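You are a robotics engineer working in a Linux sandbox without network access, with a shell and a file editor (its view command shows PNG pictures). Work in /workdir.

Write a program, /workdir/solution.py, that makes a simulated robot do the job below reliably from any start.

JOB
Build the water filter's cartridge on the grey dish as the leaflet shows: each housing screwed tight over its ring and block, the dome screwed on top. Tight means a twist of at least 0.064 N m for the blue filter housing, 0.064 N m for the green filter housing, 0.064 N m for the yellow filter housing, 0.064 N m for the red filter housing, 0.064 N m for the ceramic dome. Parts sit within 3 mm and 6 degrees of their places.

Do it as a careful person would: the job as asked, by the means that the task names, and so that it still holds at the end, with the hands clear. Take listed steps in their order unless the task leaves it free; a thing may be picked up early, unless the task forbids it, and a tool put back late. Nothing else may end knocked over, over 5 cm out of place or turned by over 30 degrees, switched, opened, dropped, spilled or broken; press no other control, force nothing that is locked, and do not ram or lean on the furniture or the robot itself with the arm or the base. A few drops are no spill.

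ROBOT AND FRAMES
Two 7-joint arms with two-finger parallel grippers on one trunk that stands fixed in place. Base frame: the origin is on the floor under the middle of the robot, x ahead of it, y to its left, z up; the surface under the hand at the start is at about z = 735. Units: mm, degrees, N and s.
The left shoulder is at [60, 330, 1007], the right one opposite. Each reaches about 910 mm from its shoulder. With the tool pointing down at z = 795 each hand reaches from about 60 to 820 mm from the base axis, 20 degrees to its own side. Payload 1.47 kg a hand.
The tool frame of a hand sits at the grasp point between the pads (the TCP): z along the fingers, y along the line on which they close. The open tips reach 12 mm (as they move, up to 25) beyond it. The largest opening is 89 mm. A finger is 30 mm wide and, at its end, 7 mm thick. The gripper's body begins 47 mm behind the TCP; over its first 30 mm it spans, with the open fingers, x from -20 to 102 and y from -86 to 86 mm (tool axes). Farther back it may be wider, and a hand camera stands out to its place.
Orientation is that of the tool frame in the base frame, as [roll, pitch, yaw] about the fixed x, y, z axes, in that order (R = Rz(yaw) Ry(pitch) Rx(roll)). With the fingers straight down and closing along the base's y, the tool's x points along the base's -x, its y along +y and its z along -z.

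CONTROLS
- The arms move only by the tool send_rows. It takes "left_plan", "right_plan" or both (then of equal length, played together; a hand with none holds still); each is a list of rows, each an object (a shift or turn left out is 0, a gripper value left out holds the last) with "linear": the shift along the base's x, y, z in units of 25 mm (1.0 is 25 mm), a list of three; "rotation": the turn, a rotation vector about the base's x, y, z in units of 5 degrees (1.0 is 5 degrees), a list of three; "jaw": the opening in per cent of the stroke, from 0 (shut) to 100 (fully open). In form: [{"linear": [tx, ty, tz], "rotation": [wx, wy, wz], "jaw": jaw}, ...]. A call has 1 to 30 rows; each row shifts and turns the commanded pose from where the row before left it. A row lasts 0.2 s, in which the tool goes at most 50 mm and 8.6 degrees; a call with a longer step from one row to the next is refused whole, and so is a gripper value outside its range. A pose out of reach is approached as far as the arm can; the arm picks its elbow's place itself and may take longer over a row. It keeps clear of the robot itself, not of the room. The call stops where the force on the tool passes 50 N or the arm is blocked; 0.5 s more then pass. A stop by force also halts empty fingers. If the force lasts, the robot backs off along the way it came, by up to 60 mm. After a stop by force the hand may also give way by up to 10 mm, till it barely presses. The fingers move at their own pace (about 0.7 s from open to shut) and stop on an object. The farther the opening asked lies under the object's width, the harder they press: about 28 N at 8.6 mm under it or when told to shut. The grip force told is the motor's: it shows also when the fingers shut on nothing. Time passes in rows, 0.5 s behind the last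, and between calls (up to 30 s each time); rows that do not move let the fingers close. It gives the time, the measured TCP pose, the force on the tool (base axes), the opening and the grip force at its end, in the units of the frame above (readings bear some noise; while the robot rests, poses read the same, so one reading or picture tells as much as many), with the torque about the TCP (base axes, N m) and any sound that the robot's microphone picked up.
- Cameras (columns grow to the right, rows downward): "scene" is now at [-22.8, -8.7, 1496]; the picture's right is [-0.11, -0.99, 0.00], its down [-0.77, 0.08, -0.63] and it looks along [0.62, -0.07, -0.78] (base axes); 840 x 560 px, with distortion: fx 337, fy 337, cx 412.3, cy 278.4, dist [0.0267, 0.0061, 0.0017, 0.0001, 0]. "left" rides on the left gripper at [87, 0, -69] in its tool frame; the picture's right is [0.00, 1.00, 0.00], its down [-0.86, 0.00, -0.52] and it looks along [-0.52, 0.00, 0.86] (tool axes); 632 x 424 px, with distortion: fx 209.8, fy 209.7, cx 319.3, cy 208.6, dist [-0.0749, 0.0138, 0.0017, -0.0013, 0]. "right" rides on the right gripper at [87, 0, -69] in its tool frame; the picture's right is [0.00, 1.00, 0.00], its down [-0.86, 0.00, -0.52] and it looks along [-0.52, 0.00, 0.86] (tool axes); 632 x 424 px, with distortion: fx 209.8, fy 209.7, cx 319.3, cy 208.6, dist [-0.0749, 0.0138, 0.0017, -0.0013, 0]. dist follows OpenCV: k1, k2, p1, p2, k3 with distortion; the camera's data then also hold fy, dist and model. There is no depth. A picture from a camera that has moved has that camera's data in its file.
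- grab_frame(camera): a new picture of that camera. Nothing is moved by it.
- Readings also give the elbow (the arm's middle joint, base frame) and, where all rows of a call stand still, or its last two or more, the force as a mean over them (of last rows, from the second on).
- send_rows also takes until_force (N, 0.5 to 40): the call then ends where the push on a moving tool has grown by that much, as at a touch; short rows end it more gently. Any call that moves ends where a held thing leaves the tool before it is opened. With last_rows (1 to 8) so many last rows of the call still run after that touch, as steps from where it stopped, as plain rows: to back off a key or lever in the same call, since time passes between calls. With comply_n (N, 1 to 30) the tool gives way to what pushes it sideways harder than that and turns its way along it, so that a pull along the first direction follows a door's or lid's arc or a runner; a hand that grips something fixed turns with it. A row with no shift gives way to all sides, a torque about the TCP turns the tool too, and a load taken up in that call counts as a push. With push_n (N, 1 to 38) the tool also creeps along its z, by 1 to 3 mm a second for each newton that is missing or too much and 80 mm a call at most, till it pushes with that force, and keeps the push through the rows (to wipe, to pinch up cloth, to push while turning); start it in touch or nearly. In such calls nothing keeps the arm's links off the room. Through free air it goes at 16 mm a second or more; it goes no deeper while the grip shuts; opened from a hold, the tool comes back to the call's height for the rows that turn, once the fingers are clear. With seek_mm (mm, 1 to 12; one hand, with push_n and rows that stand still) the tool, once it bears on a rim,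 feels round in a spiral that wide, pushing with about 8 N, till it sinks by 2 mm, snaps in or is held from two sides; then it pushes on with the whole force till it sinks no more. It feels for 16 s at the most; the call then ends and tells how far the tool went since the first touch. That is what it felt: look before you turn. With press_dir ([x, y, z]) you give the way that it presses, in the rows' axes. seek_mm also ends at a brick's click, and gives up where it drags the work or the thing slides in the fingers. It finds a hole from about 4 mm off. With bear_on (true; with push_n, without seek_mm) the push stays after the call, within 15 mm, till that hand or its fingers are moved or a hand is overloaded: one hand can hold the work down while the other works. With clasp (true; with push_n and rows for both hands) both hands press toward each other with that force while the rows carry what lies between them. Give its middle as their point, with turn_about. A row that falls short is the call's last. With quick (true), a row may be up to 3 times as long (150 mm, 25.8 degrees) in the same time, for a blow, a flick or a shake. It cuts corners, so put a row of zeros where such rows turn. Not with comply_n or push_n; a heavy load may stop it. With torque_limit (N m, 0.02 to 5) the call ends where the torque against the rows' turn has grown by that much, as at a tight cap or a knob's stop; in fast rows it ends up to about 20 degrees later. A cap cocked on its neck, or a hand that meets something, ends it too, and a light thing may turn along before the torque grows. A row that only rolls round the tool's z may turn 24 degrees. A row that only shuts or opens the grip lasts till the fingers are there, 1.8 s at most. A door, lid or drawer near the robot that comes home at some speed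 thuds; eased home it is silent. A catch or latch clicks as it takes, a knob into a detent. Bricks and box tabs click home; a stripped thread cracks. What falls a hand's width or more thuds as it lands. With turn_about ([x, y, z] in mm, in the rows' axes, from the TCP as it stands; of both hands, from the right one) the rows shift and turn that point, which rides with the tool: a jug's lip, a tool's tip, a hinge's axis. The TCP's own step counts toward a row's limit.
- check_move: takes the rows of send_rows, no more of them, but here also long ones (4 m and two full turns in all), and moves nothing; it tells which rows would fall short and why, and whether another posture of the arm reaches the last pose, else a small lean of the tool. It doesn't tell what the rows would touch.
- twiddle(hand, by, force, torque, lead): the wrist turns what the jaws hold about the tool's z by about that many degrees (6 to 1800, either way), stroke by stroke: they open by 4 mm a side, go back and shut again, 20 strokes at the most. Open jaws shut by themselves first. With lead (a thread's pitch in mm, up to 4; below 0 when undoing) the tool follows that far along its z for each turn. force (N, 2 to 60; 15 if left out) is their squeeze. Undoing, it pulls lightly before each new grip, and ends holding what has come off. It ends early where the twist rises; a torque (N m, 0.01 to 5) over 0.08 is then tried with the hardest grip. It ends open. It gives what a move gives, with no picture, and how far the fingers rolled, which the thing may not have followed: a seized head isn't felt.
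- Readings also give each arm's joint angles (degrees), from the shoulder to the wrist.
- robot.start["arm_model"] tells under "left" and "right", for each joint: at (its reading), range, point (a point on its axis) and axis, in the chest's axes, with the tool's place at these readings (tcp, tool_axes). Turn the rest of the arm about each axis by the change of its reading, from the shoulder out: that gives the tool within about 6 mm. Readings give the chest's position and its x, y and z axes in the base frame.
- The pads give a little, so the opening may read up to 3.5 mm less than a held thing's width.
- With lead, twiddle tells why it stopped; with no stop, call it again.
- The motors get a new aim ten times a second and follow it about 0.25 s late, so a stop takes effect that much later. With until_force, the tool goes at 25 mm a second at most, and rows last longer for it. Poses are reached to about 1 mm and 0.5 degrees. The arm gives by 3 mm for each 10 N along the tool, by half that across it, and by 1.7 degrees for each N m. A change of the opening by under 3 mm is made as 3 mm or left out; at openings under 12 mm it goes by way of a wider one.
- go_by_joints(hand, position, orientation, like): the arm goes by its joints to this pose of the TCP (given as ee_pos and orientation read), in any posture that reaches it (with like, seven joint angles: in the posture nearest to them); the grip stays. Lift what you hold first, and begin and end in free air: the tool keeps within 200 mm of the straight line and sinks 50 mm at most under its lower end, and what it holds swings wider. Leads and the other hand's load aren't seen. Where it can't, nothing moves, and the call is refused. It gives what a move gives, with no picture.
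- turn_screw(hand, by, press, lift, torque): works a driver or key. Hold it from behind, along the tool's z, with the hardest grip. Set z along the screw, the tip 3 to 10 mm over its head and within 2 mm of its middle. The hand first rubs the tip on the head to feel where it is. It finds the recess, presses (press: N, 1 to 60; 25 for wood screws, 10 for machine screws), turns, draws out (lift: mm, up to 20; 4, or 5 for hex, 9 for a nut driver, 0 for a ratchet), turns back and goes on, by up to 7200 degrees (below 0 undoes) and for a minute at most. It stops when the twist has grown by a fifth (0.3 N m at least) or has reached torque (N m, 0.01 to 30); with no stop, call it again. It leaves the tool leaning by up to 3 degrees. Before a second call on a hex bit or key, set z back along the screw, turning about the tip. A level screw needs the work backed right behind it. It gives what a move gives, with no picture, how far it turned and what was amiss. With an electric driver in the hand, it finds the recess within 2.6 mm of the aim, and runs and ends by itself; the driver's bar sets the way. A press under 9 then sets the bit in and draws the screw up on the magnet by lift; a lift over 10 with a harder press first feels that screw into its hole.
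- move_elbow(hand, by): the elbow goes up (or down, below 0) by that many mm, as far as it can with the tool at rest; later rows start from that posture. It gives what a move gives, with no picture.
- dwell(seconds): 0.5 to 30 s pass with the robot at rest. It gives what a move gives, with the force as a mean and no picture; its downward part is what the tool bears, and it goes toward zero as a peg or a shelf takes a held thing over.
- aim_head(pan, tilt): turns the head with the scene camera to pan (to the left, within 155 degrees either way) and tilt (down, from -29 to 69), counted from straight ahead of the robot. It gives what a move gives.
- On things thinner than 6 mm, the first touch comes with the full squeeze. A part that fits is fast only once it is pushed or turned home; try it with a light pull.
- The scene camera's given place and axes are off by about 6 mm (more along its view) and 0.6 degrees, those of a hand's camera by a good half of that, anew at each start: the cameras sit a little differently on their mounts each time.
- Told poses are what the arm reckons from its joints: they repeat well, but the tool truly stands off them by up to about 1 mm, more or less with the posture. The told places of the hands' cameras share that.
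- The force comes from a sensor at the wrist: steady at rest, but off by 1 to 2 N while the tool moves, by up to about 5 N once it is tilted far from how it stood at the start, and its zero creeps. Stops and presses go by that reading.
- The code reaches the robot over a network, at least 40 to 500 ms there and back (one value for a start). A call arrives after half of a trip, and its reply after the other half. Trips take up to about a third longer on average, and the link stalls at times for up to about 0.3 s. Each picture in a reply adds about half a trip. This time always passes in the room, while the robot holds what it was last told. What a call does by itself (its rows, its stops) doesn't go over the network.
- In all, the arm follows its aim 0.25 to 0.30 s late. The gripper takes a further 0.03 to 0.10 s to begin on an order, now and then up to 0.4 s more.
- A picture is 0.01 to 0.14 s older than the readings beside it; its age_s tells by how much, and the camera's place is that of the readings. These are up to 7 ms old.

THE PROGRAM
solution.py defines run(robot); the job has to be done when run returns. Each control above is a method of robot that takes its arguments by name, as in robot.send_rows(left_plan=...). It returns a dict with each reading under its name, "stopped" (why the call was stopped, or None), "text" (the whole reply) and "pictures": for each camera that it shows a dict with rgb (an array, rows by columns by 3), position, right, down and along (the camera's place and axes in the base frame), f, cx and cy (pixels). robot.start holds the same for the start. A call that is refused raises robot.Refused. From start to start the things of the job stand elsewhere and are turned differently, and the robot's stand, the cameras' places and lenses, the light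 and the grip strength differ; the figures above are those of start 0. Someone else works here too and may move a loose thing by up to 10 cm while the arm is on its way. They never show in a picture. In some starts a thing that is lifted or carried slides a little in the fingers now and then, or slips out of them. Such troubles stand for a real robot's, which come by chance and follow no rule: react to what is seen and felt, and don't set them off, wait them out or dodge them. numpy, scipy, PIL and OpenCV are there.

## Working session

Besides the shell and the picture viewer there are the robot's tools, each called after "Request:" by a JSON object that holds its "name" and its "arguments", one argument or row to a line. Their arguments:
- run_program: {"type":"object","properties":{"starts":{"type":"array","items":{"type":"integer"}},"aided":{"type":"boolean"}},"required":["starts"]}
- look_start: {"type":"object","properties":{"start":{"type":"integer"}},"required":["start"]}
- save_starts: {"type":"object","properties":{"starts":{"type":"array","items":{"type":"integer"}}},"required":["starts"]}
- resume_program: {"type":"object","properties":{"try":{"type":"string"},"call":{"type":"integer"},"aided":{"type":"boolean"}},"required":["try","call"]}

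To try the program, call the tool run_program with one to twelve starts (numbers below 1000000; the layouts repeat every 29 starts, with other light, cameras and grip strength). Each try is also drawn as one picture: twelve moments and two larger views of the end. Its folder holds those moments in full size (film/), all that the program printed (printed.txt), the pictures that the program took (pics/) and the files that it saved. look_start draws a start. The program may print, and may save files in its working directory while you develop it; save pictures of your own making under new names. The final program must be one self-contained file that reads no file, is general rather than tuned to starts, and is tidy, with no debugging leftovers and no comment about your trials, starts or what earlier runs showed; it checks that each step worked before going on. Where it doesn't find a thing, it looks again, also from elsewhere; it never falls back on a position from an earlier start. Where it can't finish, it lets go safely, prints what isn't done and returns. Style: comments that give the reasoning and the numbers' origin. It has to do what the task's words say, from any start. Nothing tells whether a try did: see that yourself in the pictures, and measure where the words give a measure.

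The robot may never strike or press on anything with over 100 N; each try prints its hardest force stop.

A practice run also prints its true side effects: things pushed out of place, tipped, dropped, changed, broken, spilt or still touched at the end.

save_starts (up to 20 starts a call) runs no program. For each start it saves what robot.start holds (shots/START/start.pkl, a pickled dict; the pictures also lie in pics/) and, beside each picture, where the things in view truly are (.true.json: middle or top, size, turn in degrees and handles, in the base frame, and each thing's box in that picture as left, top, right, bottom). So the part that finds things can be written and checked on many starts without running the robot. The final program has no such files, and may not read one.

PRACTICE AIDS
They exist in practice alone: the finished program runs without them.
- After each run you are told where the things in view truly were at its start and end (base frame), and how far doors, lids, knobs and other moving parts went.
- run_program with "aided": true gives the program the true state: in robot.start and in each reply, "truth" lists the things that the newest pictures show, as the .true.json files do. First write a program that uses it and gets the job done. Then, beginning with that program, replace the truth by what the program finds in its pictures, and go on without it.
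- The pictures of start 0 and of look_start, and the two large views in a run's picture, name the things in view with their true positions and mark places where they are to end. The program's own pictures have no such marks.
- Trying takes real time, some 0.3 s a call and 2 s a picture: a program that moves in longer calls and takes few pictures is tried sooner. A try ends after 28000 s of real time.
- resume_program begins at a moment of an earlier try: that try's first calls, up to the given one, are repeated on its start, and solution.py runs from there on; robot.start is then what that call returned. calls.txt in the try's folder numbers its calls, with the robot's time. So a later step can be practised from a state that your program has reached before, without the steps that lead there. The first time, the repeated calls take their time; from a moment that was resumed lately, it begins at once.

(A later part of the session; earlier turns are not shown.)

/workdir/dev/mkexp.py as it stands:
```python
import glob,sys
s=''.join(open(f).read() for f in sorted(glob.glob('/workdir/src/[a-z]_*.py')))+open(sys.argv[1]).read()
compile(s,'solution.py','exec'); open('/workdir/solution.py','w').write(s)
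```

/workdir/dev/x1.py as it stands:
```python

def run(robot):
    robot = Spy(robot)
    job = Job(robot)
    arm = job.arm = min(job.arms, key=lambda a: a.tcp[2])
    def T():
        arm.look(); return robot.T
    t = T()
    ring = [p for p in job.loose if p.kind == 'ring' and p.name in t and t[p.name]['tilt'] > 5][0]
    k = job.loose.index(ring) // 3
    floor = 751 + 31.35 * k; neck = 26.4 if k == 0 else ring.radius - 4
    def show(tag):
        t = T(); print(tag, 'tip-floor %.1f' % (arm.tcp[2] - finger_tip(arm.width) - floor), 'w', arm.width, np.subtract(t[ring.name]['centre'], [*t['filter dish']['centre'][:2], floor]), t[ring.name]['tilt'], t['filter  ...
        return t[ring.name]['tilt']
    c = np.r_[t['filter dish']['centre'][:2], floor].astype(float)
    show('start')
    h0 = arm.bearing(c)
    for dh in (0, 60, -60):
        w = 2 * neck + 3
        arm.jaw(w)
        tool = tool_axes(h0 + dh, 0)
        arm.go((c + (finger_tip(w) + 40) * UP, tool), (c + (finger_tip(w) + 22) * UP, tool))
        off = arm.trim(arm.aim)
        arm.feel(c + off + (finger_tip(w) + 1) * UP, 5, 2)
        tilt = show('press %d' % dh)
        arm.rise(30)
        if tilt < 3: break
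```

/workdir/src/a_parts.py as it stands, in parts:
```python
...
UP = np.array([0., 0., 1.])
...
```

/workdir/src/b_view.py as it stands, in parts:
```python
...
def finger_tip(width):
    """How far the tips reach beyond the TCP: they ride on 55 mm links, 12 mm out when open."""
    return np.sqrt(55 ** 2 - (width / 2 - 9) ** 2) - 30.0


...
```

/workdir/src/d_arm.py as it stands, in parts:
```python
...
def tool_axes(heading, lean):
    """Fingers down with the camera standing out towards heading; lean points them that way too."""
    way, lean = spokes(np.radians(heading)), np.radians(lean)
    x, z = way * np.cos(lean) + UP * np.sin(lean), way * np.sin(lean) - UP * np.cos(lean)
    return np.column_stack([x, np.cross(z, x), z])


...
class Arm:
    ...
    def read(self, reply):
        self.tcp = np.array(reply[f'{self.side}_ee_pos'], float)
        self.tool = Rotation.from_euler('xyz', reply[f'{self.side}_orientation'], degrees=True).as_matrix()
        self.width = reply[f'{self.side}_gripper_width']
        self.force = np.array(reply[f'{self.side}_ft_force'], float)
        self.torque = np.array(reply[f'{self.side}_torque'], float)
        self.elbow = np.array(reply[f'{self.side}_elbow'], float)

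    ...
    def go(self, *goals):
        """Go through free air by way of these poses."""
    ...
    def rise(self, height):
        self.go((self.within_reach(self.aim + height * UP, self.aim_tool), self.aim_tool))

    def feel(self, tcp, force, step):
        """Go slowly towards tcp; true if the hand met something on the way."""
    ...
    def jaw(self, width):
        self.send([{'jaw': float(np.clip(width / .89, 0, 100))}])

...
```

Request:
{"name": "resume_program", "arguments": {
  "try": "runs/019_start3",
  "call": 225,
  "aided": true
}}

```text
start 3: the program ran to its end; ended at 397 s after 26 calls; force stops 0; side effects: none; picture: runs/020_start3/film.png
truly, at the start (base frame, mm): filter dish middle [601.0, -34.0, 749.0], turned -94.0 degrees; blue sealing ring middle [729.0, -255.0, 751.0], turned -90.0 degrees; mineral stone block middle [621.0, -341.0, 747.0], turned 94.0 degrees; green sealing ring middle [729.0, -80.0, 751.0], turned -90.0 degrees; coral sand block middle [483.0, -267.0, 747.0], turned -35.0 degrees; yellow sealing ring middle [729.0, -340.0, 751.0], turned -90.0 degrees; carbon block middle [462.0, -150.0, 747.0], turned 63.0 degrees; red sealing ring middle [729.0, -165.0, 751.0], turned -90.0 degrees; resin block middle [405.0, -262.0, 747.0], turned 93.0 degrees; blue filter housing middle [425.0, -20.0, 754.0], turned -115.0 degrees; green filter housing middle [377.0, 267.0, 754.0], turned 151.0 degrees; yellow filter housing middle [542.0, 384.0, 754.0], turned 53.0 degrees; red filter housing middle [524.0, 197.0, 754.0], turned 8.0 degrees; ceramic dome middle [603.0, -188.0, 756.0], turned -111.0 degrees; wooden drainer middle [729.0, -210.0, 742.0], turned -90.0 degrees
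truly, at the end (base frame, mm): filter dish middle [600.0, -33.0, 749.0], turned -95.0 degrees; blue sealing ring middle [601.0, -33.0, 753.0], turned -63.0 degrees; mineral stone block middle [601.0, -32.0, 763.0], turned 127.0 degrees; green sealing ring middle [601.0, -32.0, 785.0], turned -69.0 degrees; coral sand block middle [600.0, -32.0, 795.0], turned -11.0 degrees; yellow sealing ring middle [600.0, -32.0, 816.0], turned -59.0 degrees; carbon block middle [462.0, -150.0, 747.0], turned 63.0 degrees; red sealing ring middle [729.0, -164.0, 751.0], turned -90.0 degrees; resin block middle [405.0, -262.0, 747.0], turned 93.0 degrees; blue filter housing middle [600.0, -33.0, 775.0], turned 13.0 degrees; green filter housing middle [600.0, -33.0, 806.0], turned -86.0 degrees; yellow filter housing middle [542.0, 384.0, 754.0], turned 53.0 degrees; red filter housing middle [524.0, 197.0, 754.0], turned 8.0 degrees; ceramic dome middle [603.0, -188.0, 756.0], turned -111.0 degrees; wooden drainer middle [729.0, -210.0, 742.0], turned -90.0 degrees; leaflet middle [888.0, -20.0, 868.0], turned -90.0 degrees
start tip-floor 70.3 w 16.0 [ 2.0 -1.0  9.3] 17 [600.0, -33.0, 749.0] [-0.3 -0.4 -0.1]
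press 0 tip-floor 5.2 w 46.0 [ 2.0 -2.0  9.3] 17 [600.0, -33.0, 749.0] [-0.3 -0.2  0.8]
press 60 tip-floor 8.6 w 46.0 [2.0 0.0 9.3] 10 [600.0, -33.0, 749.0] [-0.8 -0.1  0.3]
press -60 tip-floor 4.4 w 46.0 [0.0 1.0 2.3] 0 [600.0, -33.0, 749.0] [-0.2 -0.6  0.9]
```

Request:
{"name": "resume_program", "arguments": {
  "try": "runs/019_start4",
  "call": 217,
  "aided": true
}}

```text
start 4: the program ran to its end; ended at 457 s after 29 calls; force stops 0; side effects: none; picture: runs/021_start4/film.png
truly, at the start (base frame, mm): filter dish middle [544.0, -34.0, 749.0], turned -102.0 degrees; blue sealing ring middle [718.0, -302.0, 751.0], turned -89.0 degrees; mineral stone block middle [544.0, -255.0, 747.0], turned 64.0 degrees; green sealing ring middle [714.0, -127.0, 751.0], turned -89.0 degrees; coral sand block middle [886.0, -314.0, 747.0], turned 94.0 degrees; yellow sealing ring middle [720.0, -386.0, 751.0], turned -89.0 degrees; carbon block middle [735.0, 80.0, 747.0], turned 163.0 degrees; red sealing ring middle [716.0, -212.0, 751.0], turned -89.0 degrees; resin block middle [436.0, -155.0, 747.0], turned -6.0 degrees; blue filter housing middle [678.0, 172.0, 754.0], turned -145.0 degrees; green filter housing middle [539.0, 162.0, 754.0], turned -100.0 degrees; yellow filter housing middle [509.0, 350.0, 754.0], turned -128.0 degrees; red filter housing middle [820.0, 253.0, 754.0], turned 116.0 degrees; ceramic dome middle [559.0, -377.0, 756.0], turned 144.0 degrees; wooden drainer middle [717.0, -257.0, 742.0], turned -89.0 degrees
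truly, at the end (base frame, mm): filter dish middle [545.0, -34.0, 749.0], turned -103.0 degrees; blue sealing ring middle [545.0, -35.0, 753.0], turned -65.0 degrees; mineral stone block middle [545.0, -35.0, 763.0], turned 85.0 degrees; green sealing ring middle [545.0, -35.0, 785.0], turned -64.0 degrees; coral sand block middle [545.0, -35.0, 795.0], turned 95.0 degrees; yellow sealing ring middle [546.0, -32.0, 823.0], turned -52.0 degrees; carbon block middle [735.0, 80.0, 747.0], turned 163.0 degrees; red sealing ring middle [716.0, -211.0, 751.0], turned -89.0 degrees; resin block middle [436.0, -155.0, 747.0], turned -6.0 degrees; blue filter housing middle [545.0, -34.0, 775.0], turned -34.0 degrees; green filter housing middle [545.0, -34.0, 806.0], turned 23.0 degrees; yellow filter housing middle [509.0, 350.0, 754.0], turned -128.0 degrees; red filter housing middle [820.0, 253.0, 754.0], turned 116.0 degrees; ceramic dome middle [559.0, -377.0, 756.0], turned 144.0 degrees; wooden drainer middle [717.0, -256.0, 742.0], turned -89.0 degrees; leaflet middle [882.0, -14.0, 868.0], turned -91.0 degrees
start tip-floor 70.8 w 16.1 [0.0 2.0 9.3] 17 [545.0, -34.0, 749.0] [ 0.4  0.2 -1.0]
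press 0 tip-floor 12.0 w 45.9 [1.0 4.0 9.3] 19 [545.0, -34.0, 749.0] [ 0.1  0.1 -0.3]
press 60 tip-floor 12.2 w 45.9 [ 1.0  2.0 10.3] 18 [545.0, -34.0, 749.0] [0.6 0.1 0.0]
press -60 tip-floor 5.5 w 45.9 [ 1.0  3.0 10.3] 19 [545.0, -34.0, 749.0] [1.0 0.4 1.9]
```

Request:
{"name": "resume_program", "arguments": {
  "try": "runs/019_start5",
  "call": 293,
  "aided": true
}}

```text
start 5: the program ran to its end; ended at 523 s after 30 calls; force stops 0; side effects: none; picture: runs/022_start5/film.png
truly, at the start (base frame, mm): filter dish middle [415.0, 168.0, 749.0], turned -32.0 degrees; blue sealing ring middle [702.0, -191.0, 751.0], turned -88.0 degrees; mineral stone block middle [565.0, -256.0, 747.0], turned -59.0 degrees; green sealing ring middle [696.0, -16.0, 751.0], turned -88.0 degrees; coral sand block middle [512.0, 1.0, 747.0], turned -152.0 degrees; yellow sealing ring middle [704.0, -276.0, 751.0], turned -88.0 degrees; carbon block middle [766.0, -405.0, 747.0], turned -46.0 degrees; red sealing ring middle [699.0, -101.0, 751.0], turned -88.0 degrees; resin block middle [377.0, -183.0, 747.0], turned -36.0 degrees; blue filter housing middle [430.0, 356.0, 754.0], turned -80.0 degrees; green filter housing middle [648.0, 208.0, 754.0], turned -167.0 degrees; yellow filter housing middle [809.0, 298.0, 754.0], turned 172.0 degrees; red filter housing middle [694.0, 320.0, 754.0], turned 108.0 degrees; ceramic dome middle [557.0, 143.0, 756.0], turned -87.0 degrees; wooden drainer middle [700.0, -146.0, 742.0], turned -88.0 degrees
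truly, at the end (base frame, mm): filter dish middle [410.0, 170.0, 749.0], turned -32.0 degrees; blue sealing ring middle [410.0, 170.0, 753.0], turned -38.0 degrees; mineral stone block middle [410.0, 170.0, 763.0], turned -15.0 degrees; green sealing ring middle [410.0, 170.0, 785.0], turned -42.0 degrees; coral sand block middle [410.0, 170.0, 795.0], turned -139.0 degrees; yellow sealing ring middle [410.0, 170.0, 816.0], turned -43.0 degrees; carbon block middle [410.0, 170.0, 826.0], turned 20.0 degrees; red sealing ring middle [409.0, 169.0, 853.0], turned -38.0 degrees; resin block middle [377.0, -183.0, 747.0], turned -36.0 degrees; blue filter housing middle [410.0, 170.0, 775.0], turned 35.0 degrees; green filter housing middle [410.0, 170.0, 806.0], turned -40.0 degrees; yellow filter housing middle [410.0, 170.0, 838.0], turned 159.0 degrees; red filter housing middle [694.0, 320.0, 754.0], turned 108.0 degrees; ceramic dome middle [557.0, 143.0, 756.0], turned -87.0 degrees
start tip-floor 69.9 w 16.0 [-3.0  3.0 10.0] 20 [410.0, 170.0, 749.0] [-0.2 -0.1  0.3]
press 0 tip-floor 5.9 w 40.8 [-3.0  3.0 10.0] 21 [410.0, 170.0, 749.0] [ 0.0 -0.2  0.9]
press 60 tip-floor 5.5 w 41.2 [-2.0  0.0  9.0] 18 [410.0, 170.0, 749.0] [-0.4 -0.4  1.3]
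press -60 tip-floor 8.5 w 41.6 [-1.0  0.0  8.0] 15 [410.0, 170.0, 749.0] [0.8 2.5 0.4]
```

```bash
cd /workdir; python3 - <<'EOF'
s=open('dev/x1.py').read()
i=s.index("    for dh in")
s=s[:i]+'''    def probe(dh):
        w = 2 * neck - 11
        arm.jaw(w); tool = tool_axes(h0 + dh, 0)
        arm.go((c + (finger_tip(w) + 30) * UP, tool))
        arm.feel(c + (finger_tip(w) + 8) * UP, 2, 2)
        show('probe %d' % dh)
        arm.rise(20)
    probe(0)
    w = 2 * ring.radius + 12
    arm.jaw(w)
    for dh in (0, 60, -60, 0):
        tool = tool_axes(h0 + dh, 0)
        goal = c + (finger_tip(2 * ring.radius) + 1.5) * UP
        if arm.aim[2] > goal[2] + 5: arm.feel(goal, 3, 3)
        arm.go((goal, tool))
        arm.jaw(2 * ring.radius - 1)
        show('shut %d' % dh)
        arm.jaw(w)
        if show('open') < 3: break
    arm.rise(30)
    probe(dh)
'''
open('dev/x2.py','w').write(s)
EOF
python3 dev/mkexp.py dev/x2.py
```

```text
(no output)
```

Request:
{"name": "resume_program", "arguments": {
  "try": "runs/019_start4",
  "call": 217,
  "aided": true
}}

```text
start 4: the program ran to its end; ended at 457 s after 33 calls; force stops 0; side effects: none; picture: runs/023_start4/film.png
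truly, at the start (base frame, mm): filter dish middle [544.0, -34.0, 749.0], turned -102.0 degrees; blue sealing ring middle [718.0, -302.0, 751.0], turned -89.0 degrees; mineral stone block middle [544.0, -255.0, 747.0], turned 64.0 degrees; green sealing ring middle [714.0, -127.0, 751.0], turned -89.0 degrees; coral sand block middle [886.0, -314.0, 747.0], turned 94.0 degrees; yellow sealing ring middle [720.0, -386.0, 751.0], turned -89.0 degrees; carbon block middle [735.0, 80.0, 747.0], turned 163.0 degrees; red sealing ring middle [716.0, -212.0, 751.0], turned -89.0 degrees; resin block middle [436.0, -155.0, 747.0], turned -6.0 degrees; blue filter housing middle [678.0, 172.0, 754.0], turned -145.0 degrees; green filter housing middle [539.0, 162.0, 754.0], turned -100.0 degrees; yellow filter housing middle [509.0, 350.0, 754.0], turned -128.0 degrees; red filter housing middle [820.0, 253.0, 754.0], turned 116.0 degrees; ceramic dome middle [559.0, -377.0, 756.0], turned 144.0 degrees; wooden drainer middle [717.0, -257.0, 742.0], turned -89.0 degrees
truly, at the end (base frame, mm): filter dish middle [545.0, -34.0, 749.0], turned -103.0 degrees; blue sealing ring middle [545.0, -35.0, 753.0], turned -65.0 degrees; mineral stone block middle [545.0, -35.0, 763.0], turned 85.0 degrees; green sealing ring middle [545.0, -35.0, 785.0], turned -64.0 degrees; coral sand block middle [545.0, -35.0, 795.0], turned 95.0 degrees; yellow sealing ring middle [544.0, -35.0, 816.0], turned -54.0 degrees; carbon block middle [735.0, 80.0, 747.0], turned 163.0 degrees; red sealing ring middle [716.0, -211.0, 751.0], turned -89.0 degrees; resin block middle [436.0, -155.0, 747.0], turned -6.0 degrees; blue filter housing middle [545.0, -34.0, 775.0], turned -34.0 degrees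; green filter housing middle [545.0, -34.0, 806.0], turned 23.0 degrees; yellow filter housing middle [509.0, 350.0, 754.0], turned -128.0 degrees; red filter housing middle [820.0, 253.0, 754.0], turned 116.0 degrees; ceramic dome middle [559.0, -377.0, 756.0], turned 144.0 degrees; wooden drainer middle [717.0, -256.0, 742.0], turned -89.0 degrees; leaflet middle [882.0, -14.0, 868.0], turned -91.0 degrees
start tip-floor 70.6 w 16.1 [0.0 2.0 9.3] 17 [545.0, -34.0, 749.0] [ 0.4  0.2 -1.0]
probe 0 tip-floor 17.0 w 31.9 [ 1.0  2.0 11.3] 8 [545.0, -34.0, 749.0] [0.4 0.0 0.0]
shut 0 tip-floor 1.6 w 50.5 [ 0.0  1.0 10.3] 17 [545.0, -34.0, 749.0] [ 0.3 -0.1 -0.4]
open tip-floor 4.1 w 63.2 [0.0 1.0 9.3] 16 [545.0, -34.0, 749.0] [ 0.2  0.2 -0.4]
shut 60 tip-floor 1.8 w 50.5 [-1.0 -1.0  2.3] 0 [545.0, -34.0, 749.0] [ 0.4  0.2 -0.3]
open tip-floor 4.2 w 63.5 [-1.0 -1.0  2.3] 0 [545.0, -34.0, 749.0] [ 0.1  0.1 -0.5]
probe 60 tip-floor 12.1 w 32.5 [-1.0 -1.0  2.3] 0 [545.0, -34.0, 749.0] [0.2 0.0 0.0]
```

Request:
{"name": "resume_program", "arguments": {
  "try": "runs/019_start5",
  "call": 293,
  "aided": true
}}

```text
start 5: the program ran to its end; ended at 512 s after 26 calls; force stops 0; side effects: none; picture: runs/024_start5/film.png
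truly, at the start (base frame, mm): filter dish middle [415.0, 168.0, 749.0], turned -32.0 degrees; blue sealing ring middle [702.0, -191.0, 751.0], turned -88.0 degrees; mineral stone block middle [565.0, -256.0, 747.0], turned -59.0 degrees; green sealing ring middle [696.0, -16.0, 751.0], turned -88.0 degrees; coral sand block middle [512.0, 1.0, 747.0], turned -152.0 degrees; yellow sealing ring middle [704.0, -276.0, 751.0], turned -88.0 degrees; carbon block middle [766.0, -405.0, 747.0], turned -46.0 degrees; red sealing ring middle [699.0, -101.0, 751.0], turned -88.0 degrees; resin block middle [377.0, -183.0, 747.0], turned -36.0 degrees; blue filter housing middle [430.0, 356.0, 754.0], turned -80.0 degrees; green filter housing middle [648.0, 208.0, 754.0], turned -167.0 degrees; yellow filter housing middle [809.0, 298.0, 754.0], turned 172.0 degrees; red filter housing middle [694.0, 320.0, 754.0], turned 108.0 degrees; ceramic dome middle [557.0, 143.0, 756.0], turned -87.0 degrees; wooden drainer middle [700.0, -146.0, 742.0], turned -88.0 degrees
truly, at the end (base frame, mm): filter dish middle [410.0, 170.0, 749.0], turned -32.0 degrees; blue sealing ring middle [410.0, 170.0, 753.0], turned -38.0 degrees; mineral stone block middle [410.0, 170.0, 763.0], turned -15.0 degrees; green sealing ring middle [410.0, 170.0, 785.0], turned -42.0 degrees; coral sand block middle [410.0, 170.0, 795.0], turned -139.0 degrees; yellow sealing ring middle [410.0, 170.0, 816.0], turned -43.0 degrees; carbon block middle [410.0, 170.0, 826.0], turned 19.0 degrees; red sealing ring middle [410.0, 170.0, 847.0], turned -36.0 degrees; resin block middle [377.0, -183.0, 747.0], turned -36.0 degrees; blue filter housing middle [410.0, 170.0, 775.0], turned 35.0 degrees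; green filter housing middle [410.0, 170.0, 806.0], turned -40.0 degrees; yellow filter housing middle [410.0, 170.0, 838.0], turned 159.0 degrees; red filter housing middle [694.0, 320.0, 754.0], turned 108.0 degrees; ceramic dome middle [557.0, 143.0, 756.0], turned -87.0 degrees
start tip-floor 70.1 w 16.0 [-3.0  3.0 10.0] 20 [410.0, 170.0, 749.0] [-0.1  0.0  0.2]
probe 0 tip-floor 17.2 w 26.8 [-3.0  3.0 13.0] 4 [410.0, 170.0, 749.0] [ 0.1 -0.1  0.4]
shut 0 tip-floor 3.6 w 45.6 [-1.0  1.0  9.0] 18 [410.0, 170.0, 749.0] [-2.0  0.9  2.6]
open tip-floor 4.8 w 58.4 [0.0 0.0 2.0] 0 [410.0, 170.0, 749.0] [-0.1 -0.1  0.3]
probe 0 tip-floor 11.9 w 26.4 [0.0 0.0 2.0] 0 [410.0, 170.0, 749.0] [-0.4  0.0  0.6]
```

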